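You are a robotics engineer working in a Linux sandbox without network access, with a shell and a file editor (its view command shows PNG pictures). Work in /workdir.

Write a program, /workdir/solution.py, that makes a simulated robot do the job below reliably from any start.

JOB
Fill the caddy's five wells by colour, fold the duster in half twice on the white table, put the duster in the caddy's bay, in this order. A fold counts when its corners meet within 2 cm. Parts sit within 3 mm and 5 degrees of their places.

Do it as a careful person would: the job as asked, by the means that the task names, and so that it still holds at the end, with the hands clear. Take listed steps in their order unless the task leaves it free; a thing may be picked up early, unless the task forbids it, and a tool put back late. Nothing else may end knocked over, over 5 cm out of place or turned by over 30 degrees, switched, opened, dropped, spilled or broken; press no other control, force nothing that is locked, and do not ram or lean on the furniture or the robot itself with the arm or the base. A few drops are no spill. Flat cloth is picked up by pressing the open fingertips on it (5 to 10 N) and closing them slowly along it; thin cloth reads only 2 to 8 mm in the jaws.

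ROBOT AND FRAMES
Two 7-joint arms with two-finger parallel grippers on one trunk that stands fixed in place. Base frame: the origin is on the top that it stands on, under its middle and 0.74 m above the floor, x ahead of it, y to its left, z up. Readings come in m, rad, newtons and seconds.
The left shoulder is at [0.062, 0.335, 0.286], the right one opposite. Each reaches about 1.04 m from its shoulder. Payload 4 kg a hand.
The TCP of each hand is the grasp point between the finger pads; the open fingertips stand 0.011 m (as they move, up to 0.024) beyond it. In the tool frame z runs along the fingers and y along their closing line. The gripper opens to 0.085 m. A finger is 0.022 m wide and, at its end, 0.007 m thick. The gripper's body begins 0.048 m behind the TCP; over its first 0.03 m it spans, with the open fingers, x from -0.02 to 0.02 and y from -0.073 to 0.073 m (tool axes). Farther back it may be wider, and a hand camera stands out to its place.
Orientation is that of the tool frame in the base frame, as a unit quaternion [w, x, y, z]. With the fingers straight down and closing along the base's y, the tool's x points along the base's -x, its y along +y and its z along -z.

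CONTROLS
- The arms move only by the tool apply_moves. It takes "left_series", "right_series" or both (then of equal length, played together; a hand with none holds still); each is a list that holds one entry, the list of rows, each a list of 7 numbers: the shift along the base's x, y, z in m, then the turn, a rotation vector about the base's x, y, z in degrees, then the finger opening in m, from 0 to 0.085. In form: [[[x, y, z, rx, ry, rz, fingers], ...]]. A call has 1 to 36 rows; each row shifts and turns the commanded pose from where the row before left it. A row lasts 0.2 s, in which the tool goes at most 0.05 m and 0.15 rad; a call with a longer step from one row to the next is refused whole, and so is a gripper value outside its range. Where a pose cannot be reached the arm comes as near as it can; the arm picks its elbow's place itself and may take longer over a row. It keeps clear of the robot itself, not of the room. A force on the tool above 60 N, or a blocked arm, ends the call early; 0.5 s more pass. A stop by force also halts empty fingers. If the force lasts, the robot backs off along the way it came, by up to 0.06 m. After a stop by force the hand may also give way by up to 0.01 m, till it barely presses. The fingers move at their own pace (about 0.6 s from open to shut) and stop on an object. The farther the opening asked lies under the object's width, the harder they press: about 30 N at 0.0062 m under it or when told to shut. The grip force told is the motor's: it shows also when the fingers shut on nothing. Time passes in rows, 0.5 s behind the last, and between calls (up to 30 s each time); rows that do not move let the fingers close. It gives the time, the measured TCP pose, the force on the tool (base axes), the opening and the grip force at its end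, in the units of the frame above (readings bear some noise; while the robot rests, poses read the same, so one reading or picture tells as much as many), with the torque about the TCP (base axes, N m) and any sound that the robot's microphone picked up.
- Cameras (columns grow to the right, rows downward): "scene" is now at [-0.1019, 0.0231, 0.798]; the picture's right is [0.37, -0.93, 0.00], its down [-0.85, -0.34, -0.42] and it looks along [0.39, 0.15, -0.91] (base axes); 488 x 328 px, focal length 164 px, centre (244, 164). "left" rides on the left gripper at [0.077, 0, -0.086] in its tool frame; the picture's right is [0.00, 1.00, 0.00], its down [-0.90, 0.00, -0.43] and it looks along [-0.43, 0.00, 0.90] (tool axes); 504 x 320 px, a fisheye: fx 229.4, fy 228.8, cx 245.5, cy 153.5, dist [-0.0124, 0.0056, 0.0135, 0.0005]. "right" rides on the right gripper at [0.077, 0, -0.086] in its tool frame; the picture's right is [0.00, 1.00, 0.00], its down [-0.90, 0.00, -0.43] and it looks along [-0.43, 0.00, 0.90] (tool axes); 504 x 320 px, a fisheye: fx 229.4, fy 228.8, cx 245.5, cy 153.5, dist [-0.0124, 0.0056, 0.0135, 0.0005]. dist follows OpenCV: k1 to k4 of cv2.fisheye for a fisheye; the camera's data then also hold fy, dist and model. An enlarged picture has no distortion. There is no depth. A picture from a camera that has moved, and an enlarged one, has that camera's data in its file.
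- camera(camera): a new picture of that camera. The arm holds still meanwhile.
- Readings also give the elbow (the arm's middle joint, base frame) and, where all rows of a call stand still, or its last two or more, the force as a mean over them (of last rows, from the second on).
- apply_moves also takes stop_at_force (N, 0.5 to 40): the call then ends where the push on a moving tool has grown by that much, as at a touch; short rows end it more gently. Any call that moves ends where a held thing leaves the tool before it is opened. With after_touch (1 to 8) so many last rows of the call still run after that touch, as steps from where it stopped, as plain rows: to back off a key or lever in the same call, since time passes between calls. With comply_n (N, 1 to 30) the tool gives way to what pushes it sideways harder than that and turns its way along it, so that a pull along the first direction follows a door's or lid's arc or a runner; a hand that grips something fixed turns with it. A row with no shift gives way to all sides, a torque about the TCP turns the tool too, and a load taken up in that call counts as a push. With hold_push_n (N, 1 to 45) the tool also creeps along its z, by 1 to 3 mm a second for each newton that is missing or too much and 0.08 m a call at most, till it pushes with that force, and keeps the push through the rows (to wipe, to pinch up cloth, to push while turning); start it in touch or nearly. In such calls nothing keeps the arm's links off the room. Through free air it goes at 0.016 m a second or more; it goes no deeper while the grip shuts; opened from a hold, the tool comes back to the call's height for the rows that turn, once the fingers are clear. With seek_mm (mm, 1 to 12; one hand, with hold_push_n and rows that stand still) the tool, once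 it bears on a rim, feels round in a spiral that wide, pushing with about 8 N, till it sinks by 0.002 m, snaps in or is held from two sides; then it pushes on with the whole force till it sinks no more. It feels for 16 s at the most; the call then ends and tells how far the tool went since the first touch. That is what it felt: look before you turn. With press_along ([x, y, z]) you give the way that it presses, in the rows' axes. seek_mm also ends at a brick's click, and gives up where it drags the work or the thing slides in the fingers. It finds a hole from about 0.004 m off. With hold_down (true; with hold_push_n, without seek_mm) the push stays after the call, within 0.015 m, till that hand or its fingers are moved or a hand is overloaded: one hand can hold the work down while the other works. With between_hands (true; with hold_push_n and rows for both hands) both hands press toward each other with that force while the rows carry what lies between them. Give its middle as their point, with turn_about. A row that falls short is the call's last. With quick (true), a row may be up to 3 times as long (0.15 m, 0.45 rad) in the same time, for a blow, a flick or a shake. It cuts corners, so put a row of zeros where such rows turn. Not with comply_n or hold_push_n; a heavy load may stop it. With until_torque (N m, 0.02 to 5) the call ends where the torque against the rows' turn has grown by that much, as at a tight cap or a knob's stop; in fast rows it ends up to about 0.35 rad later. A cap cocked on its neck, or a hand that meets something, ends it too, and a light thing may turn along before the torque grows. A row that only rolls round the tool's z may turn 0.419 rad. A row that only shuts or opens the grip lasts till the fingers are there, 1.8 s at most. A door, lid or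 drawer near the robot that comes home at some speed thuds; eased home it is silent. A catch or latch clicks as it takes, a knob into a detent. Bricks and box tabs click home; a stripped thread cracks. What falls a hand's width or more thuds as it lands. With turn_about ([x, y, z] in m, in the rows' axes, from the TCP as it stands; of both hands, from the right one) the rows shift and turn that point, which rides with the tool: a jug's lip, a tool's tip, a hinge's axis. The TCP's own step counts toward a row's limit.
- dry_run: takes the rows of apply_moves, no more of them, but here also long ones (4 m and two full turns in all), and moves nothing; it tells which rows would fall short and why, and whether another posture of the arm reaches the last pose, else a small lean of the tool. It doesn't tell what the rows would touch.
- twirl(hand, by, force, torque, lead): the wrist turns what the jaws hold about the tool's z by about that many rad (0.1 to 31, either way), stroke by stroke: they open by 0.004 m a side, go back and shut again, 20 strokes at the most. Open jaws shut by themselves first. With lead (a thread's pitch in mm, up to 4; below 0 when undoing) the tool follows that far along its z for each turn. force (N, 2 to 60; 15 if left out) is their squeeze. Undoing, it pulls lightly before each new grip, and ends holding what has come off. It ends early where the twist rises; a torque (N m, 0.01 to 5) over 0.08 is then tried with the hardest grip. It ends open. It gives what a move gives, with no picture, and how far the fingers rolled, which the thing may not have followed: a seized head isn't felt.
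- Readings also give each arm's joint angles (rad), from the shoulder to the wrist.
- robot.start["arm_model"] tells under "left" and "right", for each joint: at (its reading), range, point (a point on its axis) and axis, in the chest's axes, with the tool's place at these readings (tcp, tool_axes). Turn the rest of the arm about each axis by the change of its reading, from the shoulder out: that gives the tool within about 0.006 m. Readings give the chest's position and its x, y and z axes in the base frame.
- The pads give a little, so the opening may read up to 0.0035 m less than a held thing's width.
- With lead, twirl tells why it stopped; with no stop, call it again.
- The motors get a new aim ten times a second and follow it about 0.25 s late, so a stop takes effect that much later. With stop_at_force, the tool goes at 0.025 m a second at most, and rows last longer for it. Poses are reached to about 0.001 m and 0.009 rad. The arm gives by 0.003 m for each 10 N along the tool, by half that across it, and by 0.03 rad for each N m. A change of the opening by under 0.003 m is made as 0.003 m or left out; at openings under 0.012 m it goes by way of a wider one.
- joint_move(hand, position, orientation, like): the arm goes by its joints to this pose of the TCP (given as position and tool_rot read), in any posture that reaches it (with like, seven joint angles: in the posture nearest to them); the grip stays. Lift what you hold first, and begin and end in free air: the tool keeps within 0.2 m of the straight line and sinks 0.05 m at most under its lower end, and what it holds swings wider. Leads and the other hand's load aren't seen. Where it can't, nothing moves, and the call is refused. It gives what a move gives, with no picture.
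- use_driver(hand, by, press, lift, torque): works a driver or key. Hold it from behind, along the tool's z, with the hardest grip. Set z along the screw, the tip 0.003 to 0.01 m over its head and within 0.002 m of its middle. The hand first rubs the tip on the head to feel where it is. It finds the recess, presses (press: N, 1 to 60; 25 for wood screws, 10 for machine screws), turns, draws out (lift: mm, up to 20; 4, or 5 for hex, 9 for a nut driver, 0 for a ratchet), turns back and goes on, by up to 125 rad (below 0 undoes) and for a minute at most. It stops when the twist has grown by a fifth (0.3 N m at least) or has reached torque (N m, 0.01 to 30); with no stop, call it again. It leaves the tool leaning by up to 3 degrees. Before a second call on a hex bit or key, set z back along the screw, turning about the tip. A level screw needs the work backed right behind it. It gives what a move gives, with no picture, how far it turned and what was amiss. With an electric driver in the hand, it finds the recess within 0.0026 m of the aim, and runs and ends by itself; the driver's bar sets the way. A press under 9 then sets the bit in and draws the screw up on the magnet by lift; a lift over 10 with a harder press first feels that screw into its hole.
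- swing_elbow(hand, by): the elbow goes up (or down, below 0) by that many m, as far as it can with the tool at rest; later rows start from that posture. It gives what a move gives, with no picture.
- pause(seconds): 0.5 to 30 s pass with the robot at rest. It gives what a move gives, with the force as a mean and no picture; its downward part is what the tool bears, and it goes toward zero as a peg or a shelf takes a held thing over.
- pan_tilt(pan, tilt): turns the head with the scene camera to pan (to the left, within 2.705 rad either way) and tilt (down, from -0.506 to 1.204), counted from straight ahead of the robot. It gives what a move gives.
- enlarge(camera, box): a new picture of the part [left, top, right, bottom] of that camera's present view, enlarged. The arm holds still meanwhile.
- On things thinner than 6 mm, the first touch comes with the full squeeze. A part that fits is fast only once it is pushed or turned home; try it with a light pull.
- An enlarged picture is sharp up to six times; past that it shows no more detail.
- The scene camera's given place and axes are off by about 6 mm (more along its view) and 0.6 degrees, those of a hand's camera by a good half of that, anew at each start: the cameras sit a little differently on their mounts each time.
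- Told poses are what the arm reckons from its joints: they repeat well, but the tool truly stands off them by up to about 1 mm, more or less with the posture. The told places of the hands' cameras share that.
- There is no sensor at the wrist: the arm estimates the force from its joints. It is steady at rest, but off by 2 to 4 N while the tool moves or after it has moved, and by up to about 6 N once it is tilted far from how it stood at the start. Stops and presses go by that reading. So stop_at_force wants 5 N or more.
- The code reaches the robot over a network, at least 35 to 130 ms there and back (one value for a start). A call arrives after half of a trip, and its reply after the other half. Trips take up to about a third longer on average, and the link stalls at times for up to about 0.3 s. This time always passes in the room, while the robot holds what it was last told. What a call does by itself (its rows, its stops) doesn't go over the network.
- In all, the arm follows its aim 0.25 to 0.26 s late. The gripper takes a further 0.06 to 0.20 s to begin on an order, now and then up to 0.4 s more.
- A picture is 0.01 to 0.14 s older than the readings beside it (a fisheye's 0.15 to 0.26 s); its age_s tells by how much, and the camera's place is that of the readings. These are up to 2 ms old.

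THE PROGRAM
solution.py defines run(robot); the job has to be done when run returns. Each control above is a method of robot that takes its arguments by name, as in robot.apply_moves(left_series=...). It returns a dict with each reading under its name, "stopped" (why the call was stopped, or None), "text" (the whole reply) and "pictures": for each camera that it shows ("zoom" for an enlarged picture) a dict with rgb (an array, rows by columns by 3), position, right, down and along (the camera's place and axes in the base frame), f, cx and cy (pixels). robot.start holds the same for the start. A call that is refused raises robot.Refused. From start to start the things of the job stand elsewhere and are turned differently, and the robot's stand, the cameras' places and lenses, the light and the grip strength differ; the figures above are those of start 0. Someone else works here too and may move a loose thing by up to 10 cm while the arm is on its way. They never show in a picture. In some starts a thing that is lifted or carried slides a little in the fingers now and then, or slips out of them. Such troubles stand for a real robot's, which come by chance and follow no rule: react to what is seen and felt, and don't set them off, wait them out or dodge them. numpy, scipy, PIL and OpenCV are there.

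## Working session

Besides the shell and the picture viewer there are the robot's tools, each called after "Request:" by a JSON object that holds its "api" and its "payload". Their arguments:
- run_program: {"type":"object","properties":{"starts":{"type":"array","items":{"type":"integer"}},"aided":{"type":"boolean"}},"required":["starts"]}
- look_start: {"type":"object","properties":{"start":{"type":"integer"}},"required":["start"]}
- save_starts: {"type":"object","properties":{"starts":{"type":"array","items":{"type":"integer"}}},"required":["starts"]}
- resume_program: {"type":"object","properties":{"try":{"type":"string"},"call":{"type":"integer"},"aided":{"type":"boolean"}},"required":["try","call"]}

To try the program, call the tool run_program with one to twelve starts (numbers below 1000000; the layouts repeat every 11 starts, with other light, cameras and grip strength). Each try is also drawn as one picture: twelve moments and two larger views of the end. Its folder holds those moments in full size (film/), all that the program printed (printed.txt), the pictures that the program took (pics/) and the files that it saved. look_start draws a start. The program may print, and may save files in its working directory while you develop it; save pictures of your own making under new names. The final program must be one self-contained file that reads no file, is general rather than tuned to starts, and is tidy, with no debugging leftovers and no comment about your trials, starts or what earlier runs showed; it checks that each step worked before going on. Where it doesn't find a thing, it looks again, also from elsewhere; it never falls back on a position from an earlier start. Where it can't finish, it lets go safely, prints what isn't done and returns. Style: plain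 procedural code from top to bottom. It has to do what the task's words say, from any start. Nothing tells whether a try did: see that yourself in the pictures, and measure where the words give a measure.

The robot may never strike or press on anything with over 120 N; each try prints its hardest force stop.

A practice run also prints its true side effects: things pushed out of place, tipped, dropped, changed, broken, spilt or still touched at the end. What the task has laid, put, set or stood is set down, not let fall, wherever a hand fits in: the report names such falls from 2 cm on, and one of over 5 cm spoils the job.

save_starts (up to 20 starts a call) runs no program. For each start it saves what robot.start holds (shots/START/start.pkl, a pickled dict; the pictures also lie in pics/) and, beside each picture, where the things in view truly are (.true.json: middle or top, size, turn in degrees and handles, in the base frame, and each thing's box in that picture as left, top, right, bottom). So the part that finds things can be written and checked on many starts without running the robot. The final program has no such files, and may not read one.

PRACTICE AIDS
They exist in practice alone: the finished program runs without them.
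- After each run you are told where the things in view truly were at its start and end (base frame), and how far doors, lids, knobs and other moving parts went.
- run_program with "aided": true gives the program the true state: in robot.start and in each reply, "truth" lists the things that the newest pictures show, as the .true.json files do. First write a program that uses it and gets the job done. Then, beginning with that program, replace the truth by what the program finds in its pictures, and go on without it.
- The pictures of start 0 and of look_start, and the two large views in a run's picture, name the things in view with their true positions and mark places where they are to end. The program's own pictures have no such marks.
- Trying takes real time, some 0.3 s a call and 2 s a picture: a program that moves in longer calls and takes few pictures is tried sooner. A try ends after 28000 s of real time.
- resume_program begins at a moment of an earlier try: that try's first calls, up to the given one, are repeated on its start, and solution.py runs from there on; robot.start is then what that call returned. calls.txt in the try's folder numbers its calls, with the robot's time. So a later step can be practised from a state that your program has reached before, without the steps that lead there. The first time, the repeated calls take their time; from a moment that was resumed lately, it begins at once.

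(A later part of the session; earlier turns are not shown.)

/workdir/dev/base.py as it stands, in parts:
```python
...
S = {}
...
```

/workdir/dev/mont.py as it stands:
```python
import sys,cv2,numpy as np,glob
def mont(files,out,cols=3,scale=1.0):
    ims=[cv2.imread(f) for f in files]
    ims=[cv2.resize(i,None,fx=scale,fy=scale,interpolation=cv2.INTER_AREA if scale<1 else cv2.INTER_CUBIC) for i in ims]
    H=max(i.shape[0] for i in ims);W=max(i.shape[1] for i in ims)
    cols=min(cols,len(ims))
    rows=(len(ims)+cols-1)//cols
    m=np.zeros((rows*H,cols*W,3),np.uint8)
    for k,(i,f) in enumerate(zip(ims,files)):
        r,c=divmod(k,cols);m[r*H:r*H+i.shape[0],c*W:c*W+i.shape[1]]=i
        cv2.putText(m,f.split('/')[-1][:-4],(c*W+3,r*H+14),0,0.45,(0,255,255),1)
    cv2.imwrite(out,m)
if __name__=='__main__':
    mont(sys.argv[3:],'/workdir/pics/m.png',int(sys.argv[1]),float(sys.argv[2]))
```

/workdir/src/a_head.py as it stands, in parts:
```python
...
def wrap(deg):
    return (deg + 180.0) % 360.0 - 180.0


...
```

Request:
{"api": "run_program", "payload": {"starts": [0,2,4,8,9,10], "aided": true}}

```text
start 0: the program ran to its end; ended at 12 s after 10 calls; force stops 0; side effects: none; picture: runs/006_start0/film.png
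truly, at the start (base frame, m): glue stick middle [0.2, -0.156, 0.046], turned 148.0 degrees; oil bottle middle [0.321, -0.166, 0.044], turned 172.0 degrees; nozzle tube middle [0.341, 0.064, 0.031], turned -173.0 degrees; paste bottle middle [0.297, 0.059, 0.035], turned 175.0 degrees; grease pot middle [0.155, -0.233, 0.025], turned 61.0 degrees; duster middle [0.21, 0.152, 0.023], its own corners [[0.247, 0.157, 0.001], [0.182, 0.23, 0.001], [0.243, 0.175, 0.001], [0.152, 0.025, 0.001]], 18% lying open; white table top [0.09, 0.2, 0.0], turned -90.0 degrees; caddy's bay top [0.273, 0.525, 0.004], turned -90.0 degrees; care caddy middle [0.24, 0.525, 0.011], turned 90.0 degrees
truly, at the end (base frame, m): glue stick middle [0.2, -0.156, 0.046], turned 148.0 degrees; oil bottle middle [0.321, -0.166, 0.044], turned 172.0 degrees; nozzle tube middle [0.341, 0.064, 0.031], turned -173.0 degrees; paste bottle middle [0.297, 0.059, 0.035], turned 175.0 degrees; grease pot middle [0.155, -0.233, 0.025], turned 61.0 degrees; duster middle [0.21, 0.152, 0.023], its own corners [[0.247, 0.157, 0.001], [0.182, 0.23, 0.001], [0.243, 0.175, 0.001], [0.152, 0.025, 0.001]], 18% lying open; white table top [0.09, 0.2, 0.0], turned -90.0 degrees; caddy's bay top [0.273, 0.525, 0.004], turned -90.0 degrees; care caddy middle [0.24, 0.525, 0.011], turned 90.0 degrees; leaflet middle [-0.136, 0.453, 0.133], turned 83.0 degrees
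{'stopped': None, 'text': "left hand would fall short: row 2 (row 2: the arm would meet the robot's body; short by 0.0 m and 2.391 rad; another posture of the arm reaches the last pose)", 'left hand would fall short': "row 2 (row 2: the arm would meet the robot's body; short by 0.0 m and 2.391 rad; another posture of the arm reaches the last pose)", 'truth': [{'name': 'glue stick', 'centre': [0.2, -0.156, 0.046], 'size': [0.025, 0.025, 0.092], 'yaw': 148.0, 'tilt': 0, 'foot_top_z': [0.0, 0.092]}, {'name': 'oil bottle', 'centre': [0.321, -0.166, 0.044], 'size': [0.028, 0.028, 0.088], 'yaw': 172.0, 'tilt': 0, 'foot_top_z': [0.0, 0.088]}, {'name': 'nozzle tube', 'centre': [0.341, 0.064, 0.031], 'size': [0.022, 0.022, 0.062], 'yaw': -173.0, 'tilt': 0, 'foot_top_z': [0.0, 0.062]}, {'name': 'paste bottle', 'centre': [0.297, 0.059, 0.035], 'size': [0.024, 0.024, 0.07], 'yaw': 175.0, 'tilt': 0, 'foot_top_z': [0.0, 0.07]}, {'name': 'grease pot', 'centre': [0.155, -0.233, 0.025], 'size': [0.037, 0.037, 0.05], 'yaw': 61.0, 'tilt': 0, 'foot_top_z': [0.0, 0.05]}, {'name': 'duster', 'centre': [0.21, 0.152, 0.023], 'corners': [[0.233, 0.238, 0.026], [0.171, 0.238, 0.02], [0.152, 0.025, 0.001], [0.188, 0.008, 0.015]], 'top_z': 0.061, 'own_corners': [[0.247, 0.157, 0.001], [0.182, 0.23, 0.001], [0.243, 0.175, 0.001], [0.152, 0.025, 0.001]], 'lies_open': 0.18}, {'name': 'white table', 'top': [0.09, 0.2, 0.0], 'size': [1.38, 0.68], 'yaw': -90.0}, {'name': "caddy's bay", 'top': [0.273, 0.525, 0.004], 'size': [0.206, 0.2], 'yaw': -90.0}, {'name': 'care caddy', 'centre': [0.24, 0.525, 0.011], 'size': [0.216, 0.276, 0.022], 'yaw': 90.0, 'tilt': 0, 'foot_top_z': [0.0, 0.022]}], 'pictures': {}}
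[-1.072, 0.316, -0.112, 1.154, -0.122, 1.887, -0.635] 6.2 7.2323668003082275
left [0.158 0.545 0.2  ] -> [0.157, 0.5443, 0.2003] None [-1.248, 0.164, 0.009, 2.103, -0.091, 1.126, -0.264] 8.2
8.967323303222656
9.990926265716553
left [0.138 0.525 0.11 ] -> [0.1384, 0.525, 0.11] None [-1.33, 0.386, -0.016, 2.248, -0.105, 0.848, -0.169] 9.6
11.454983711242676
12.395202398300171
left [0.138 0.44  0.11 ] -> [0.138, 0.4402, 0.1097] None [-1.316, 0.403, -0.035, 2.381, -0.169, 0.864, -0.152] 10.9
13.280007362365723
14.275995969772339
left [0.138 0.44  0.06 ] -> [0.1373, 0.4393, 0.0596] None [-1.342, 0.585, -0.066, 2.41, -0.178, 0.667, -0.12] 12.0
15.455645084381104
dict_keys(['stopped', 'text', 'taken', 'truth', 'pictures']) 1798198857.1127093

start 2: the program ran to its end; ended at 12 s after 10 calls; force stops 0; side effects: none; picture: runs/006_start2/film.png
truly, at the start (base frame, m): glue stick middle [0.101, 0.189, 0.046], turned -61.0 degrees; oil bottle middle [0.393, -0.032, 0.044], turned 77.0 degrees; nozzle tube middle [0.083, 0.021, 0.031], turned 101.0 degrees; paste bottle middle [0.193, 0.009, 0.035], turned 27.0 degrees; grease pot middle [0.304, 0.18, 0.025], turned 8.0 degrees; duster middle [0.121, -0.193, 0.019], its own corners [[0.087, -0.216, 0.001], [0.179, -0.256, 0.001], [0.076, -0.241, 0.001], [0.1, -0.056, 0.001]], 21% lying open; white table top [0.26, -0.25, 0.0], turned 90.0 degrees; caddy's bay top [0.078, -0.575, 0.004], turned 90.0 degrees; leaflet middle [0.429, -0.343, 0.133], turned -80.0 degrees
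truly, at the end (base frame, m): glue stick middle [0.101, 0.189, 0.046], turned -61.0 degrees; oil bottle middle [0.393, -0.032, 0.044], turned 77.0 degrees; nozzle tube middle [0.083, 0.021, 0.031], turned 101.0 degrees; paste bottle middle [0.193, 0.009, 0.035], turned 27.0 degrees; grease pot middle [0.304, 0.18, 0.025], turned 8.0 degrees; duster middle [0.121, -0.193, 0.019], its own corners [[0.087, -0.216, 0.001], [0.179, -0.256, 0.001], [0.076, -0.241, 0.001], [0.1, -0.056, 0.001]], 21% lying open; white table top [0.26, -0.25, 0.0], turned 90.0 degrees; caddy's bay top [0.078, -0.575, 0.004], turned 90.0 degrees; care caddy middle [0.11, -0.575, 0.011], turned -90.0 degrees; leaflet middle [0.429, -0.343, 0.133], turned -80.0 degrees
14 rad; no clear posture reaches the last pose from here; it does with the tool turned by [-0.087, 0.244, 0.0] rad about the base axes)", 'right hand would fall short': "row 2 (row 2: the arm would meet the robot's body; short by 0.0 m and 0.314 rad; no clear posture reaches the last pose from here; it does with the tool turned by [-0.087, 0.244, 0.0] rad about the base axes)", 'truth': [{'name': 'glue stick', 'centre': [0.101, 0.189, 0.046], 'size': [0.025, 0.025, 0.092], 'yaw': -61.0, 'tilt': 0, 'foot_top_z': [0.0, 0.092]}, {'name': 'oil bottle', 'centre': [0.393, -0.032, 0.044], 'size': [0.028, 0.028, 0.088], 'yaw': 77.0, 'tilt': 0, 'foot_top_z': [0.0, 0.088]}, {'name': 'nozzle tube', 'centre': [0.083, 0.021, 0.031], 'size': [0.022, 0.022, 0.062], 'yaw': 101.0, 'tilt': 0, 'foot_top_z': [0.0, 0.062]}, {'name': 'paste bottle', 'centre': [0.193, 0.009, 0.035], 'size': [0.024, 0.024, 0.07], 'yaw': 27.0, 'tilt': 0, 'foot_top_z': [0.0, 0.07]}, {'name': 'grease pot', 'centre': [0.304, 0.18, 0.025], 'size': [0.037, 0.037, 0.05], 'yaw':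 8.0, 'tilt': 0, 'foot_top_z': [0.0, 0.05]}, {'name': 'duster', 'centre': [0.121, -0.193, 0.019], 'corners': [[0.056, -0.055, 0.011], [0.137, -0.287, 0.024], [0.196, -0.256, 0.027], [0.1, -0.056, 0.001]], 'top_z': 0.051, 'own_corners': [[0.087, -0.216, 0.001], [0.179, -0.256, 0.001], [0.076, -0.241, 0.001], [0.1, -0.056, 0.001]], 'lies_open': 0.21}, {'name': 'white table', 'top': [0.26, -0.25, 0.0], 'size': [1.38, 0.68], 'yaw': 90.0}, {'name': "caddy's bay", 'top': [0.078, -0.575, 0.004], 'size': [0.206, 0.2], 'yaw': 90.0}, {'name': 'leaflet', 'centre': [0.429, -0.343, 0.133], 'size': [0.42, 0.193, 0.265], 'yaw': -80.0, 'tilt': 0, 'foot_top_z': [0.0, 0.265]}], 'pictures': {}}
[-1.073, 0.314, -0.115, 1.155, -0.12, 1.888, -0.637] 6.2 6.4608986377716064
right [ 0.233 -0.595  0.2  ] -> [0.2325, -0.595, 0.1994] None [-1.189, 0.328, -0.099, 1.88, -0.098, 1.173, -0.433] 8.1
7.934535980224609
9.358595848083496
right [ 0.213 -0.575  0.11 ] -> [0.2135, -0.5746, 0.1102] None [-1.222, 0.497, -0.082, 2.025, -0.126, 0.944, -0.335] 9.3
10.516386985778809
11.530332803726196
right [ 0.213 -0.49   0.11 ] -> [0.2132, -0.4901, 0.1101] None [-1.227, 0.506, -0.145, 2.147, -0.197, 0.97, -0.335] 10.5
12.203988313674927
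13.054325819015503
right [ 0.213 -0.49   0.06 ] -> [0.2123, -0.4907, 0.0603] None [-1.225, 0.642, -0.133, 2.173, -0.209, 0.819, -0.298] 11.6
14.209858655929565
dict_keys(['stopped', 'text', 'taken', 'truth', 'pictures']) 1798198854.348423

start 4: the program ran to its end; ended at 11 s after 10 calls; force stops 0; side effects: none; picture: runs/006_start4/film.png
truly, at the start (base frame, m): glue stick middle [0.225, -0.04, 0.046], turned -166.0 degrees; oil bottle middle [0.364, 0.069, 0.044], turned -101.0 degrees; nozzle tube middle [0.066, -0.2, 0.031], turned 100.0 degrees; paste bottle middle [0.392, -0.232, 0.035], turned -137.0 degrees; grease pot middle [0.186, 0.043, 0.025], turned 23.0 degrees; duster middle [0.295, 0.25, 0.021], its own corners [[0.33, 0.265, 0.001], [0.254, 0.355, 0.001], [0.351, 0.279, 0.001], [0.233, 0.133, 0.001]], 24% lying open; white table top [0.14, 0.25, 0.0], turned -90.0 degrees; caddy's bay top [0.323, 0.575, 0.004], turned -90.0 degrees; care caddy middle [0.29, 0.575, 0.011], turned 90.0 degrees
truly, at the end (base frame, m): glue stick middle [0.225, -0.04, 0.046], turned -166.0 degrees; oil bottle middle [0.364, 0.069, 0.044], turned -101.0 degrees; nozzle tube middle [0.066, -0.2, 0.031], turned 100.0 degrees; paste bottle middle [0.392, -0.232, 0.035], turned -137.0 degrees; grease pot middle [0.186, 0.043, 0.025], turned 23.0 degrees; duster middle [0.295, 0.25, 0.021], its own corners [[0.33, 0.265, 0.001], [0.254, 0.355, 0.001], [0.351, 0.279, 0.001], [0.233, 0.133, 0.001]], 24% lying open; white table top [0.14, 0.25, 0.0], turned -90.0 degrees; caddy's bay top [0.323, 0.575, 0.004], turned -90.0 degrees; care caddy middle [0.29, 0.575, 0.011], turned 90.0 degrees; leaflet middle [-0.109, 0.396, 0.133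], turned 90.0 degrees
{'stopped': None, 'text': 'left hand would fall short: row 2 (row 2: joint 6, 7 at its end (1 is at the shoulder); short by 0.002 m and 2.059 rad; another posture of the arm reaches the last pose)', 'left hand would fall short': 'row 2 (row 2: joint 6, 7 at its end (1 is at the shoulder); short by 0.002 m and 2.059 rad; another posture of the arm reaches the last pose)', 'truth': [{'name': 'glue stick', 'centre': [0.225, -0.04, 0.046], 'size': [0.025, 0.025, 0.092], 'yaw': -166.0, 'tilt': 0, 'foot_top_z': [0.0, 0.092]}, {'name': 'oil bottle', 'centre': [0.364, 0.069, 0.044], 'size': [0.028, 0.028, 0.088], 'yaw': -101.0, 'tilt': 0, 'foot_top_z': [0.0, 0.088]}, {'name': 'nozzle tube', 'centre': [0.066, -0.2, 0.031], 'size': [0.022, 0.022, 0.062], 'yaw': 100.0, 'tilt': 0, 'foot_top_z': [0.0, 0.062]}, {'name': 'paste bottle', 'centre': [0.392, -0.232, 0.035], 'size': [0.024, 0.024, 0.07], 'yaw': -137.0, 'tilt': 0, 'foot_top_z': [0.0, 0.07]}, {'name': 'grease pot', 'centre': [0.186, 0.043, 0.025], 'size': [0.037, 0.037, 0.05], 'yaw': 23.0, 'tilt': 0, 'foot_top_z': [0.0, 0.05]}, {'name': 'duster', 'centre': [0.295, 0.25, 0.021], 'corners': [[0.359, 0.181, 0.026], [0.308, 0.342, 0.001], [0.254, 0.355, 0.001], [0.233, 0.133, 0.001]], 'top_z': 0.057, 'own_corners': [[0.33, 0.265, 0.001], [0.254, 0.355, 0.001], [0.351, 0.279, 0.001], [0.233, 0.133, 0.001]], 'lies_open': 0.24}, {'name': 'white table', 'top': [0.14, 0.25, 0.0], 'size': [1.38, 0.68], 'yaw': -90.0}, {'name': "caddy's bay", 'top': [0.323, 0.575, 0.004], 'size': [0.206, 0.2], 'yaw': -90.0}, {'name': 'care caddy', 'centre': [0.29, 0.575, 0.011], 'size': [0.216, 0.276, 0.022], 'yaw': 90.0, 'tilt': 0, 'foot_top_z': [0.0, 0.022]}], 'pictures': {}}
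[-1.054, 0.311, -0.087, 1.159, -0.127, 1.883, -0.627] 6.0 5.555063724517822
left [0.208 0.595 0.2  ] -> [0.2073, 0.5946, 0.2006] None [-1.211, 0.302, -0.051, 1.913, -0.098, 1.173, -0.36] 7.9
7.309123992919922
8.209487438201904
left [0.188 0.575 0.11 ] -> [0.188, 0.5754, 0.1098] None [-1.278, 0.485, -0.07, 2.051, -0.11, 0.939, -0.286] 9.2
9.353657007217407
10.328104734420776
left [0.188 0.49  0.11 ] -> [0.189, 0.4901, 0.1107] None [-1.26, 0.489, -0.103, 2.178, -0.183, 0.969, -0.269] 10.3
11.06616735458374
11.904621124267578
left [0.188 0.49  0.06 ] -> [0.1867, 0.4894, 0.0585] None [-1.258, 0.634, -0.094, 2.21, -0.194, 0.803, -0.229] 11.3
12.85838007926941
dict_keys(['stopped', 'text', 'taken', 'truth', 'pictures']) 1798198851.3308935

start 8: the program ran to its end; ended at 12 s after 10 calls; force stops 0; side effects: none; picture: runs/006_start8/film.png
truly, at the start (base frame, m): glue stick middle [0.052, 0.071, 0.046], turned -71.0 degrees; oil bottle middle [0.038, -0.105, 0.044], turned -138.0 degrees; nozzle tube middle [0.018, 0.173, 0.031], turned 85.0 degrees; paste bottle middle [0.144, 0.093, 0.035], turned 139.0 degrees; grease pot middle [0.166, 0.221, 0.025], turned -125.0 degrees; duster middle [0.181, -0.198, 0.018], its own corners [[0.146, -0.193, 0.001], [0.191, -0.289, 0.001], [0.112, -0.189, 0.016], [0.256, -0.068, 0.001]], 21% lying open; white table top [0.26, -0.25, 0.0], turned 90.0 degrees; caddy's bay top [0.078, -0.575, 0.004], turned 90.0 degrees; leaflet middle [0.414, -0.446, 0.133], turned -83.0 degrees; care caddy middle [0.11, -0.575, 0.011], turned -90.0 degrees
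truly, at the end (base frame, m): glue stick middle [0.052, 0.071, 0.046], turned -71.0 degrees; oil bottle middle [0.038, -0.105, 0.044], turned -138.0 degrees; nozzle tube middle [0.018, 0.173, 0.031], turned 85.0 degrees; paste bottle middle [0.144, 0.093, 0.035], turned 139.0 degrees; grease pot middle [0.166, 0.221, 0.025], turned -125.0 degrees; duster middle [0.181, -0.198, 0.018], its own corners [[0.146, -0.193, 0.001], [0.191, -0.289, 0.001], [0.112, -0.189, 0.016], [0.256, -0.068, 0.001]], 21% lying open; white table top [0.26, -0.25, 0.0], turned 90.0 degrees; caddy's bay top [0.078, -0.575, 0.004], turned 90.0 degrees; care caddy middle [0.11, -0.575, 0.011], turned -90.0 degrees; leaflet middle [0.414, -0.446, 0.133], turned -83.0 degrees
{'stopped': None, 'text': 'every row is in reach', 'every row is in reach': '', 'truth': [{'name': 'glue stick', 'centre': [0.052, 0.071, 0.046], 'size': [0.025, 0.025, 0.092], 'yaw': -71.0, 'tilt': 0, 'foot_top_z': [0.0, 0.092]}, {'name': 'oil bottle', 'centre': [0.038, -0.105, 0.044], 'size': [0.028, 0.028, 0.088], 'yaw': -138.0, 'tilt': 0, 'foot_top_z': [0.0, 0.088]}, {'name': 'nozzle tube', 'centre': [0.018, 0.173, 0.031], 'size': [0.022, 0.022, 0.062], 'yaw': 85.0, 'tilt': 0, 'foot_top_z': [0.0, 0.062]}, {'name': 'paste bottle', 'centre': [0.144, 0.093, 0.035], 'size': [0.024, 0.024, 0.07], 'yaw': 139.0, 'tilt': 0, 'foot_top_z': [0.0, 0.07]}, {'name': 'grease pot', 'centre': [0.166, 0.221, 0.025], 'size': [0.037, 0.037, 0.05], 'yaw': -125.0, 'tilt': 0, 'foot_top_z': [0.0, 0.05]}, {'name': 'duster', 'centre': [0.181, -0.198, 0.018], 'corners': [[0.137, -0.286, 0.027], [0.195, -0.304, 0.022], [0.256, -0.068, 0.001], [0.222, -0.055, 0.019]], 'top_z': 0.052, 'own_corners': [[0.146, -0.193, 0.001], [0.191, -0.289, 0.001],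 [0.112, -0.189, 0.016], [0.256, -0.068, 0.001]], 'lies_open': 0.21}, {'name': 'white table', 'top': [0.26, -0.25, 0.0], 'size': [1.38, 0.68], 'yaw': 90.0}, {'name': "caddy's bay", 'top': [0.078, -0.575, 0.004], 'size': [0.206, 0.2], 'yaw': 90.0}, {'name': 'leaflet', 'centre': [0.414, -0.446, 0.133], 'size': [0.42, 0.193, 0.265], 'yaw': -83.0, 'tilt': 0, 'foot_top_z': [0.0, 0.265]}, {'name': 'care caddy', 'centre': [0.11, -0.575, 0.011], 'size': [0.216, 0.276, 0.022], 'yaw': -90.0, 'tilt': 0, 'foot_top_z': [0.0, 0.022]}], 'pictures': {}}
[-1.052, 0.312, -0.087, 1.155, -0.124, 1.89, -0.632] 5.9 4.3392345905303955
right [ 0.233 -0.595  0.2  ] -> [0.2331, -0.5954, 0.1994] None [-1.166, 0.325, -0.068, 1.883, -0.108, 1.169, -0.421] 7.8
5.9553163051605225
6.856286287307739
right [ 0.213 -0.575  0.11 ] -> [0.2134, -0.5751, 0.1097] None [-1.222, 0.501, -0.087, 2.019, -0.12, 0.949, -0.337] 9.2
7.965861082077026
8.961296558380127
right [ 0.213 -0.49   0.11 ] -> [0.2133, -0.4894, 0.1108] None [-1.213, 0.499, -0.124, 2.152, -0.209, 0.969, -0.316] 10.4
10.417575120925903
11.240423917770386
right [ 0.213 -0.49   0.06 ] -> [0.2129, -0.4901, 0.0597] None [-1.23, 0.644, -0.14, 2.173, -0.209, 0.815, -0.295] 11.6
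11.998433351516724
dict_keys(['stopped', 'text', 'taken', 'truth', 'pictures']) 1798198857.9803581

start 9: the program ran to its end; ended at 11 s after 10 calls; force stops 0; side effects: none; picture: runs/006_start9/film.png
truly, at the start (base frame, m): glue stick middle [0.407, 0.006, 0.046], turned 58.0 degrees; oil bottle middle [0.279, 0.029, 0.044], turned 135.0 degrees; nozzle tube middle [0.089, 0.097, 0.031], turned -44.0 degrees; paste bottle middle [0.116, -0.143, 0.035], turned -83.0 degrees; grease pot middle [0.224, -0.139, 0.025], turned -49.0 degrees; duster middle [0.305, 0.26, 0.019], its own corners [[0.35, 0.271, 0.001], [0.277, 0.361, 0.001], [0.365, 0.286, 0.018], [0.252, 0.136, 0.001]], 22% lying open; white table top [0.14, 0.3, 0.0], turned -90.0 degrees; caddy's bay top [0.323, 0.625, 0.004], turned -90.0 degrees; care caddy middle [0.29, 0.625, 0.011], turned 90.0 degrees
truly, at the end (base frame, m): glue stick middle [0.407, 0.006, 0.046], turned 58.0 degrees; oil bottle middle [0.279, 0.029, 0.044], turned 135.0 degrees; nozzle tube middle [0.089, 0.097, 0.031], turned -44.0 degrees; paste bottle middle [0.116, -0.143, 0.035], turned -83.0 degrees; grease pot middle [0.224, -0.139, 0.025], turned -49.0 degrees; duster middle [0.305, 0.26, 0.019], its own corners [[0.35, 0.271, 0.001], [0.277, 0.361, 0.001], [0.365, 0.286, 0.018], [0.252, 0.136, 0.001]], 22% lying open; white table top [0.14, 0.3, 0.0], turned -90.0 degrees; caddy's bay top [0.323, 0.625, 0.004], turned -90.0 degrees; care caddy middle [0.29, 0.625, 0.011], turned 90.0 degrees; leaflet middle [-0.057, 0.617, 0.133], turned 103.0 degrees
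{'stopped': None, 'text': 'left hand would fall short: row 2 (row 2: joint 6, 7 at its end (1 is at the shoulder); short by 0.001 m and 2.251 rad; another posture of the arm reaches the last pose)', 'left hand would fall short': 'row 2 (row 2: joint 6, 7 at its end (1 is at the shoulder); short by 0.001 m and 2.251 rad; another posture of the arm reaches the last pose)', 'truth': [{'name': 'glue stick', 'centre': [0.407, 0.006, 0.046], 'size': [0.025, 0.025, 0.092], 'yaw': 58.0, 'tilt': 0, 'foot_top_z': [0.0, 0.092]}, {'name': 'oil bottle', 'centre': [0.279, 0.029, 0.044], 'size': [0.028, 0.028, 0.088], 'yaw': 135.0, 'tilt': 0, 'foot_top_z': [0.0, 0.088]}, {'name': 'nozzle tube', 'centre': [0.089, 0.097, 0.031], 'size': [0.022, 0.022, 0.062], 'yaw': -44.0, 'tilt': 0, 'foot_top_z': [0.0, 0.062]}, {'name': 'paste bottle', 'centre': [0.116, -0.143, 0.035], 'size': [0.024, 0.024, 0.07], 'yaw': -83.0, 'tilt': 0, 'foot_top_z': [0.0, 0.07]}, {'name': 'grease pot', 'centre': [0.224, -0.139, 0.025], 'size': [0.037, 0.037, 0.05], 'yaw': -49.0, 'tilt': 0, 'foot_top_z': [0.0, 0.05]}, {'name': 'duster', 'centre': [0.305, 0.26, 0.019], 'corners': [[0.304, 0.109, 0.011], [0.334, 0.344, 0.001], [0.252, 0.34, 0.023], [0.252, 0.136, 0.001]], 'top_z': 0.054, 'own_corners': [[0.35, 0.271, 0.001], [0.277, 0.361, 0.001], [0.365, 0.286, 0.018], [0.252, 0.136, 0.001]], 'lies_open': 0.22}, {'name': 'white table', 'top': [0.14, 0.3, 0.0], 'size': [1.38, 0.68], 'yaw': -90.0}, {'name': "caddy's bay", 'top': [0.323, 0.625, 0.004], 'size': [0.206, 0.2], 'yaw': -90.0}, {'name': 'care caddy', 'centre': [0.29, 0.625, 0.011], 'size': [0.216, 0.276, 0.022], 'yaw': 90.0, 'tilt': 0, 'foot_top_z': [0.0, 0.022]}], 'pictures': {}}
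[-1.051, 0.312, -0.087, 1.155, -0.124, 1.888, -0.632] 5.8 6.021244764328003
left [0.208 0.645 0.2  ] -> [0.2082, 0.6451, 0.1998] None [-1.246, 0.396, -0.038, 1.768, -0.086, 1.225, -0.323] 7.6
8.288766384124756
9.20688796043396
left [0.188 0.625 0.11 ] -> [0.1879, 0.6246, 0.1104] None [-1.306, 0.555, -0.059, 1.899, -0.089, 1.023, -0.262] 8.9
10.328960657119751
11.220886707305908
left [0.188 0.54  0.11 ] -> [0.1878, 0.5403, 0.1107] None [-1.297, 0.552, -0.082, 2.03, -0.152, 1.059, -0.248] 10.1
12.014803886413574
12.799735069274902
left [0.188 0.54  0.06 ] -> [0.1883, 0.5402, 0.059] None [-1.311, 0.679, -0.103, 2.056, -0.141, 0.911, -0.241] 11.1
13.686174631118774
dict_keys(['stopped', 'text', 'taken', 'truth', 'pictures']) 1798198858.1221333

start 10: the program ran to its end; ended at 12 s after 10 calls; force stops 0; side effects: none; picture: runs/006_start10/film.png
truly, at the start (base frame, m): glue stick middle [0.096, 0.21, 0.046], turned -122.0 degrees; oil bottle middle [0.022, 0.089, 0.044], turned -69.0 degrees; nozzle tube middle [0.336, 0.059, 0.031], turned -142.0 degrees; paste bottle middle [0.186, 0.105, 0.035], turned 133.0 degrees; grease pot middle [0.304, -0.061, 0.025], turned -121.0 degrees; duster middle [0.165, -0.214, 0.019], its own corners [[0.135, -0.237, 0.001], [0.222, -0.288, 0.001], [0.116, -0.268, 0.001], [0.118, -0.106, 0.001]], 21% lying open; white table top [0.26, -0.25, 0.0], turned 90.0 degrees; caddy's bay top [0.078, -0.575, 0.004], turned 90.0 degrees; leaflet middle [0.41, -0.47, 0.133], turned -82.0 degrees
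truly, at the end (base frame, m): glue stick middle [0.096, 0.21, 0.046], turned -122.0 degrees; oil bottle middle [0.022, 0.089, 0.044], turned -69.0 degrees; nozzle tube middle [0.336, 0.059, 0.031], turned -142.0 degrees; paste bottle middle [0.186, 0.105, 0.035], turned 133.0 degrees; grease pot middle [0.304, -0.061, 0.025], turned -121.0 degrees; duster middle [0.165, -0.214, 0.019], its own corners [[0.135, -0.237, 0.001], [0.222, -0.288, 0.001], [0.116, -0.268, 0.001], [0.118, -0.106, 0.001]], 21% lying open; white table top [0.26, -0.25, 0.0], turned 90.0 degrees; caddy's bay top [0.078, -0.575, 0.004], turned 90.0 degrees; care caddy middle [0.11, -0.575, 0.011], turned -90.0 degrees; leaflet middle [0.41, -0.47, 0.133], turned -82.0 degrees
{'stopped': None, 'text': 'every row is in reach', 'every row is in reach': '', 'truth': [{'name': 'glue stick', 'centre': [0.096, 0.21, 0.046], 'size': [0.025, 0.025, 0.092], 'yaw': -122.0, 'tilt': 0, 'foot_top_z': [0.0, 0.092]}, {'name': 'oil bottle', 'centre': [0.022, 0.089, 0.044], 'size': [0.028, 0.028, 0.088], 'yaw': -69.0, 'tilt': 0, 'foot_top_z': [0.0, 0.088]}, {'name': 'nozzle tube', 'centre': [0.336, 0.059, 0.031], 'size': [0.022, 0.022, 0.062], 'yaw': -142.0, 'tilt': 0, 'foot_top_z': [0.0, 0.062]}, {'name': 'paste bottle', 'centre': [0.186, 0.105, 0.035], 'size': [0.024, 0.024, 0.07], 'yaw': 133.0, 'tilt': 0, 'foot_top_z': [0.0, 0.07]}, {'name': 'grease pot', 'centre': [0.304, -0.061, 0.025], 'size': [0.037, 0.037, 0.05], 'yaw': -121.0, 'tilt': 0, 'foot_top_z': [0.0, 0.05]}, {'name': 'duster', 'centre': [0.165, -0.214, 0.019], 'corners': [[0.106, -0.084, 0.007], [0.173, -0.306, 0.03], [0.232, -0.289, 0.027], [0.135, -0.08, 0.001]], 'top_z': 0.057, 'own_corners': [[0.135, -0.237, 0.001], [0.222, -0.288, 0.001], [0.116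, -0.268, 0.001], [0.118, -0.106, 0.001]], 'lies_open': 0.21}, {'name': 'white table', 'top': [0.26, -0.25, 0.0], 'size': [1.38, 0.68], 'yaw': 90.0}, {'name': "caddy's bay", 'top': [0.078, -0.575, 0.004], 'size': [0.206, 0.2], 'yaw': 90.0}, {'name': 'leaflet', 'centre': [0.41, -0.47, 0.133], 'size': [0.42, 0.193, 0.265], 'yaw': -82.0, 'tilt': 0, 'foot_top_z': [0.0, 0.265]}], 'pictures': {}}
[-1.077, 0.312, -0.12, 1.157, -0.12, 1.885, -0.635] 6.0 5.592890024185181
right [ 0.233 -0.595  0.2  ] -> [0.2327, -0.5954, 0.1999] None [-1.185, 0.326, -0.098, 1.88, -0.094, 1.173, -0.435] 8.0
7.8078773021698
9.176403999328613
right [ 0.213 -0.575  0.11 ] -> [0.2126, -0.575, 0.1099] None [-1.22, 0.501, -0.079, 2.019, -0.126, 0.951, -0.34] 9.2
10.52293848991394
11.48916244506836
right [ 0.213 -0.49   0.11 ] -> [0.2134, -0.4903, 0.1111] None [-1.229, 0.499, -0.147, 2.15, -0.199, 0.967, -0.328] 10.5
12.209343433380127
13.001479625701904
right [ 0.213 -0.49   0.06 ] -> [0.213, -0.4897, 0.059] None [-1.222, 0.646, -0.133, 2.175, -0.213, 0.815, -0.295] 11.6
13.95581316947937
dict_keys(['stopped', 'text', 'taken', 'truth', 'pictures']) 1798198848.7535174
```

```bash
cd /workdir; ls runs; python3 dev/mont.py 4 0.8 $(ls runs/*6_start0/pics/*.png runs/*7_start2/pics/*.png| grep -v 000_)
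```

```text
002_start1
003_start2
004_start0
005_start1
006_start0
006_start10
006_start2
006_start4
006_start8
006_start9ls: cannot access 'runs/*7_start2/pics/*.png': No such file or directory
```

View /workdir/pics/m.png

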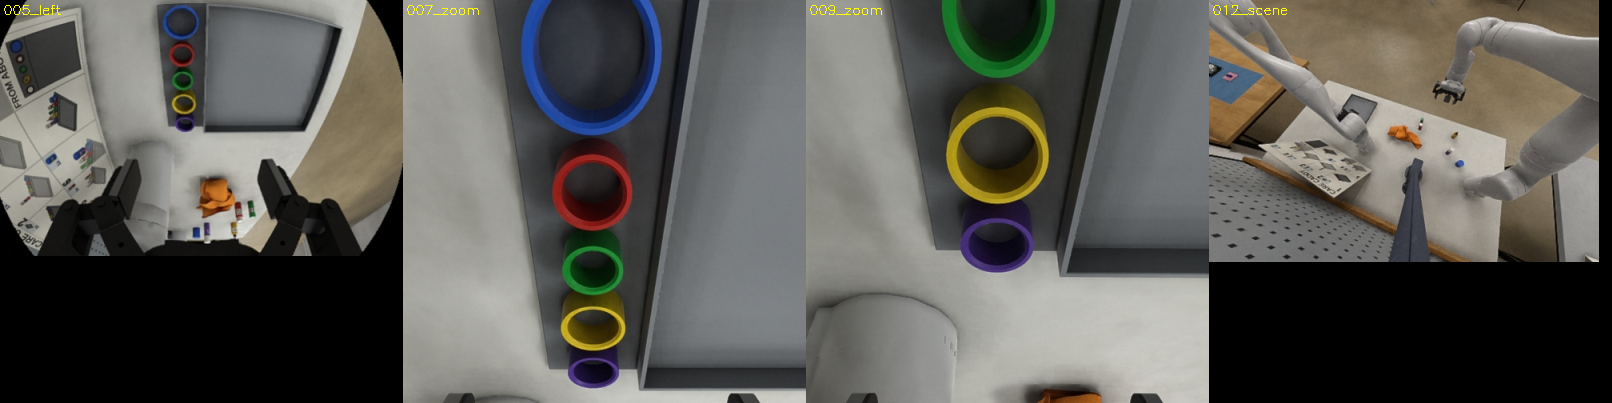

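```bash
cd /workdir; cat > src/c_see.py <<'EOF'
# ---------------------------------------------------------------- cameras and colours

HUES = {"purple": 265, "yellow": 48, "green": 130, "red": 0, "blue": 220, "orange": 25}
HUE_SPREAD = {"purple": 22, "yellow": 11, "green": 35, "red": 12, "blue": 20, "orange": 13}


def camera_pose(pic):
    """Place and axes (rows: right, down, along) of a picture's camera, with its mount's correction."""
    axes = np.array([pic["right"], pic["down"], pic["along"]], float)
    place = np.array(pic["position"], float)
    fix, frame = S["mount"][pic["camera"]], pic["frame"]
    return place + frame @ fix[:3], axes @ Rotation.from_rotvec(frame @ fix[3:]).as_matrix().T


def bend(pic, theta):
    k = pic["dist"]
    t2 = theta * theta
    return theta * (1 + t2 * (k[0] + t2 * (k[1] + t2 * (k[2] + t2 * k[3]))))


def project(pic, points):
    """Pixels (column, row) of points given in the base frame."""
    place, axes = pic["pose"]
    c = (np.asarray(points, float) - place) @ axes.T
    if pic.get("model") == "fisheye":
        r = np.hypot(c[..., 0], c[..., 1]) + 1e-12
        scale = bend(pic, np.minimum(np.arctan2(r, c[..., 2]), 1.5)) / r
    else:
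        scale = 1 / np.maximum(c[..., 2], 1e-6)
    return c[..., :2] * scale[..., None] * [pic["f"], pic.get("fy", pic["f"])] + pic["middle"]


def rays(pic, pixels):
    """Unit directions in the base frame of the lines of sight through pixels."""
    m = (np.asarray(pixels, float) - pic["middle"]) / [pic["f"], pic.get("fy", pic["f"])]
    r = np.linalg.norm(m, axis=-1) + 1e-12
    theta = np.arctan(r)
    if pic.get("model") == "fisheye":
        theta = r.copy()
        for _ in range(6):
            theta = theta * r / bend(pic, theta)
    d = np.concatenate([m * (np.sin(theta) / r)[..., None], np.cos(theta)[..., None]], axis=-1)
    return d @ pic["pose"][1]


def on_level(pic, pixels, z):
    """Where the lines of sight through pixels meet the level z."""
    d, place = rays(pic, pixels), pic["pose"][0]
    return place + d * ((z - place[2]) / np.minimum(d[..., 2], -1e-3))[..., None]


def sample(image, pixels, outside=0.0):
    return ndimage.map_coordinates(image, [pixels[..., 1], pixels[..., 0]], order=1, cval=outside)


def prepare(pic, camera, frame):
    """Adds to a picture its corrected pose and its white-balanced hue, saturation and value."""
    pic = dict(pic, camera=camera, frame=frame, middle=np.array([pic["cx"], pic["cy"]]) - 0.5)
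    pic["pose"] = camera_pose(pic)
    rgb = cv2.GaussianBlur(pic["rgb"].astype(np.float32), (0, 0), 0.6) + 1
    top = rgb.max(2)
    pale = 1 - rgb.min(2) / top < 0.25
    if camera not in S["white"] and pale.sum() > 500:
        white = np.median(rgb[pale & (top >= np.percentile(top[pale], 60))], axis=0)
        S["white"][camera] = white / white.mean()
    pic["balanced"] = (rgb / S["white"].get(camera, 1.0) / 255).astype(np.float32)
    pic["hsv"] = cv2.cvtColor(pic["balanced"], cv2.COLOR_RGB2HSV)
    return pic


def colour_map(pic, colour):
    """How much each pixel is of the colour, from 0 to 1."""
    if colour not in pic:
        h, s, v = np.moveaxis(pic["hsv"], 2, 0)
        near = np.clip(2.5 * (1.2 - np.abs(wrap(h - HUES[colour])) / HUE_SPREAD[colour]), 0, 1)
        low = 0.45 if colour in ("orange", "yellow") else 0.22
        pic[colour] = near * np.clip((s - low) / 0.25, 0, 1) * np.clip((v - 0.06) / 0.06, 0, 1)
    return pic[colour]


EOF
cat > dev/lib.py <<'EOF'
import json,glob,pickle,os,sys
for f in sorted(glob.glob('/workdir/src/*.py')): exec(compile(open(f).read(),f,'exec'))
def reset():
    S['mount']={c:np.zeros(6) for c in ('left','right','scene')}; S['white']={}
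reset()
def load(png,camera=None):
    j=json.load(open(png[:-4]+'.json')); j['rgb']=cv2.imread(png)[:,:,::-1].copy()
    camera=camera or ('scene' if j['position'][2]>0.75 else 'left')
    return prepare(j,camera,np.eye(3))
def save(name,im):
    if im.dtype!=np.uint8: im=(np.clip(im,0,1)*255).astype(np.uint8)
    cv2.imwrite('/workdir/pics/'+name+'.png',im[:,:,::-1] if im.ndim==3 else im)
def grid(ims,cols):
    H=max(i.shape[0] for i in ims);W=max(i.shape[1] for i in ims)
    cols=min(cols,len(ims));rows=(len(ims)+cols-1)//cols
    m=np.zeros((rows*H,cols*W,3),np.uint8)
    for k,i in enumerate(ims):
        if i.dtype!=np.uint8: i=(np.clip(i,0,1)*255).astype(np.uint8)
        if i.ndim==2: i=np.dstack([i]*3)
        r,c=divmod(k,cols);m[r*H:r*H+i.shape[0],c*W:c*W+i.shape[1]]=i
    return m
EOF
cat > dev/t1.py <<'EOF'
exec(open('/workdir/dev/lib.py').read())
ims=[]
for st,cx,cy,s in ((0,.24,.525,1),(8,.11,-.575,-1),(9,.29,.625,1),(2,.11,-.575,-1)):
  reset()
  for f in ('005_'+('left' if s>0 else 'right'),'007_zoom'):
    p=load(f'/workdir/runs/006_start{st}/pics/{f}.png')
    X,Y=np.meshgrid(cx-s*0.105+s*np.arange(-0.04,0.04,0.0004), cy+s*np.arange(0.12,-0.12,-0.0004))
    px=project(p,np.dstack([X,Y,X*0+0.022])).astype(np.float32)
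    im=cv2.remap(p['rgb'],px[...,0],px[...,1],1)
    for k in range(0,600,25): im[k,:6]=255
    ims.append(im)
  hsv=p['hsv']
  print(S['white'],{c:np.round(np.percentile(hsv[colour_map(p,c)>0.5],[5,50,95],axis=0),2).T.tolist() for c in ('purple','yellow','green','red','blue')})
save('m',grid(ims,8))
EOF
python3 dev/t1.py
```

```text
{'left': array([1.0222735, 1.0145676, 0.9631588], dtype=float32)} {'purple': [[252.33, 256.12, 264.05], [0.44, 0.62, 0.74], [0.1, 0.22, 0.55]], 'yellow': [[43.5, 50.17, 55.01], [0.65, 0.86, 0.94], [0.17, 0.31, 0.77]], 'green': [[123.7, 130.45, 132.78], [0.5, 0.74, 0.87], [0.1, 0.22, 0.53]], 'red': [[0.42, 1.79, 359.45], [0.48, 0.74, 0.87], [0.12, 0.31, 0.6]], 'blue': [[221.72, 223.54, 229.67], [0.43, 0.74, 0.84], [0.2, 0.48, 0.73]]}
{'left': array([0.9654575, 1.001499 , 1.0330434], dtype=float32)} {'purple': [[250.73, 255.86, 263.64], [0.45, 0.62, 0.74], [0.11, 0.23, 0.55]], 'yellow': [[43.64, 49.48, 54.82], [0.65, 0.85, 0.94], [0.17, 0.33, 0.8]], 'green': [[126.87, 132.42, 136.04], [0.51, 0.74, 0.91], [0.11, 0.24, 0.55]], 'red': [[0.29, 1.72, 359.64], [0.47, 0.72, 0.84], [0.14, 0.38, 0.66]], 'blue': [[221.31, 223.35, 229.55], [0.4, 0.73, 0.85], [0.19, 0.49, 0.78]]}
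{'left': array([1.029567 , 1.0125613, 0.9578717], dtype=float32)} {'purple': [[251.87, 256.15, 264.42], [0.44, 0.62, 0.71], [0.1, 0.22, 0.57]], 'yellow': [[43.55, 50.06, 54.42], [0.65, 0.85, 0.93], [0.18, 0.33, 0.8]], 'green': [[110.52, 130.67, 133.88], [0.49, 0.71, 0.84], [0.1, 0.23, 0.55]], 'red': [[0.37, 1.71, 359.56], [0.45, 0.73, 0.85], [0.13, 0.36, 0.61]], 'blue': [[221.81, 223.75, 232.42], [0.45, 0.72, 0.84], [0.21, 0.49, 0.76]]}
{'left': array([1.039054 , 0.9990995, 0.9618465], dtype=float32)} {'purple': [[253.98, 257.29, 266.05], [0.45, 0.61, 0.72], [0.11, 0.23, 0.61]], 'yellow': [[43.19, 49.4, 53.7], [0.64, 0.85, 0.92], [0.19, 0.35, 0.88]], 'green': [[123.9, 130.35, 132.79], [0.48, 0.7, 0.86], [0.1, 0.24, 0.61]], 'red': [[0.56, 1.89, 359.02], [0.45, 0.7, 0.84], [0.16, 0.41, 0.72]], 'blue': [[221.62, 223.24, 231.58], [0.45, 0.71, 0.84], [0.24, 0.57, 0.86]]}
```

View /workdir/pics/m.png

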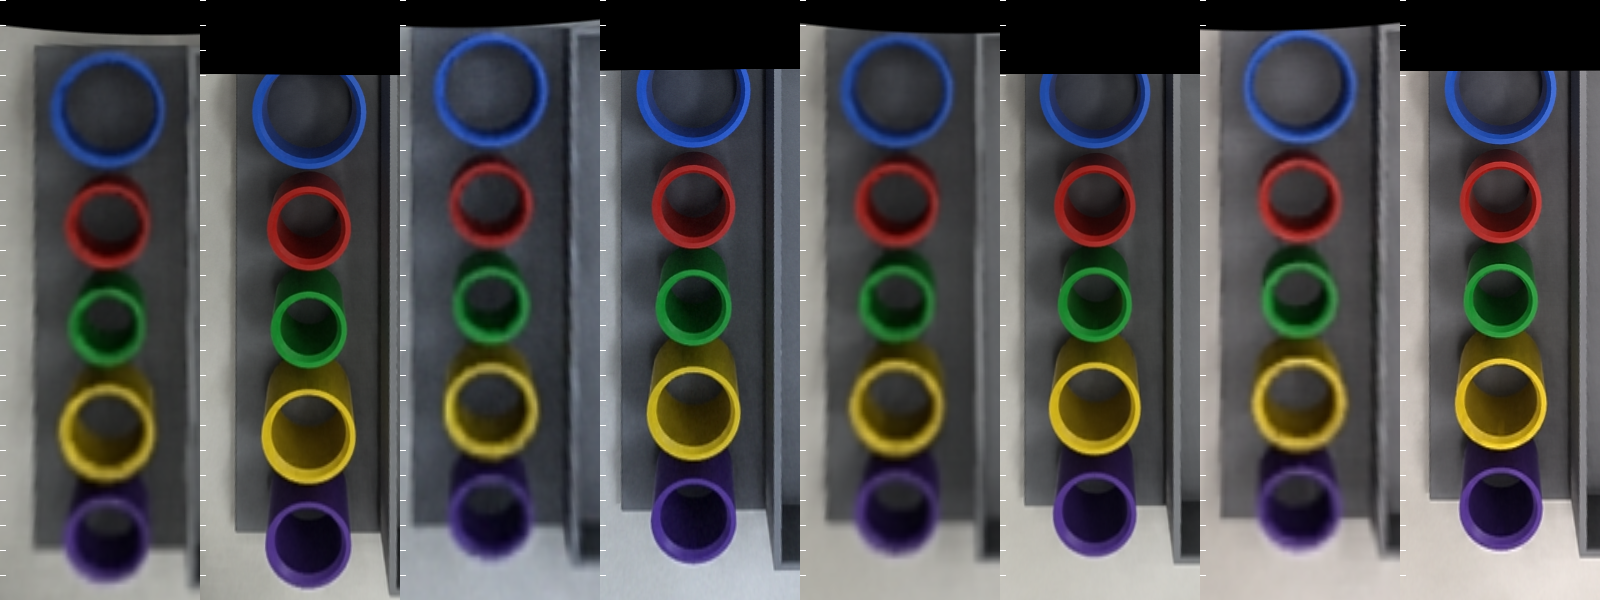

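```bash
cd /workdir; python3 -c "
import pickle
for i in range(11):
    d=pickle.load(open(f'shots/{i}/start.pkl','rb'))
    print(i,d['left_joint angles'],d['right_joint angles'])
"
cat > dev/t1.py <<'EOF'
exec(open('/workdir/dev/lib.py').read())
p=load('/workdir/runs/004_start0/pics/011_zoom.png'); q=load('/workdir/runs/004_start0/pics/005_right.png');r=load('/workdir/runs/004_start0/pics/002_zoom.png')
ims=[]
for pic in (p,q,r):
    im=cv2.resize(pic['rgb'],None,fx=2,fy=2,interpolation=cv2.INTER_CUBIC)
    for xy in ((0.2,-0.156),(0.321,-0.166),(0.297,0.059),(0.155,-0.233),(0,0)):
        for z in np.arange(0,0.1 if xy[0] else 0.3,0.02):
            u=project(pic,at(xy,z))*2+0.5
            cv2.circle(im,(int(u[0]),int(u[1])),2,(0,255,255),-1)
    ims.append(im)
save('m',grid([ims[0][:800,:700],ims[1][:,:500],ims[2][:,:800]],3))
EOF
python3 dev/t1.py
```

```text
0 [0.309, 0.183, 0.927, 1.688, -0.15, 1.344, -2.498] [0.749, 0.36, -0.035, 1.562, 0.012, 1.218, 2.354]
1 [2.042, -0.838, 1.25, 1.817, 0.785, 1.635, 2.276] [0.764, 0.365, -0.045, 1.48, 0.019, 1.295, 2.328]
2 [0.665, 0.48, -0.333, 1.367, 0.155, 1.321, 2.14] [0.464, 0.307, 1.052, 1.651, -0.272, 1.342, -2.512]
3 [0.513, 0.56, 1.218, 1.58, -0.534, 1.379, -2.381] [0.773, 0.382, -0.016, 1.571, 0.005, 1.189, 2.351]
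4 [-0.152, 0.304, 0.564, 1.401, -0.161, 1.484, -2.431] [0.901, 0.457, 0.03, 1.312, -0.012, 1.372, 2.269]
5 [0.555, 0.496, 1.274, 1.396, -0.473, 1.587, -2.468] [0.831, 0.44, -0.009, 1.497, 0.003, 1.206, 2.302]
6 [0.691, 0.351, 1.189, 1.576, -0.332, 1.435, -2.62] [0.37, 0.48, -0.358, 1.447, 0.173, 1.244, 2.395]
7 [0.518, 0.469, 1.075, 1.593, -0.421, 1.332, -2.529] [0.73, 0.328, -0.058, 1.473, 0.019, 1.34, 2.353]
8 [0.572, 0.749, -0.148, 0.679, 0.103, 1.717, 2.473] [-0.394, 0.288, 0.382, 1.4, -0.106, 1.475, -2.368]
9 [-0.293, 0.478, 0.442, 1.478, -0.209, 1.232, -2.379] [0.911, 0.471, 0.007, 1.159, -0.005, 1.51, 2.238]
10 [0.824, 0.641, 0.068, 0.819, -0.04, 1.682, 2.367] [0.0, 0.333, 0.705, 1.426, -0.215, 1.461, -2.438]
```

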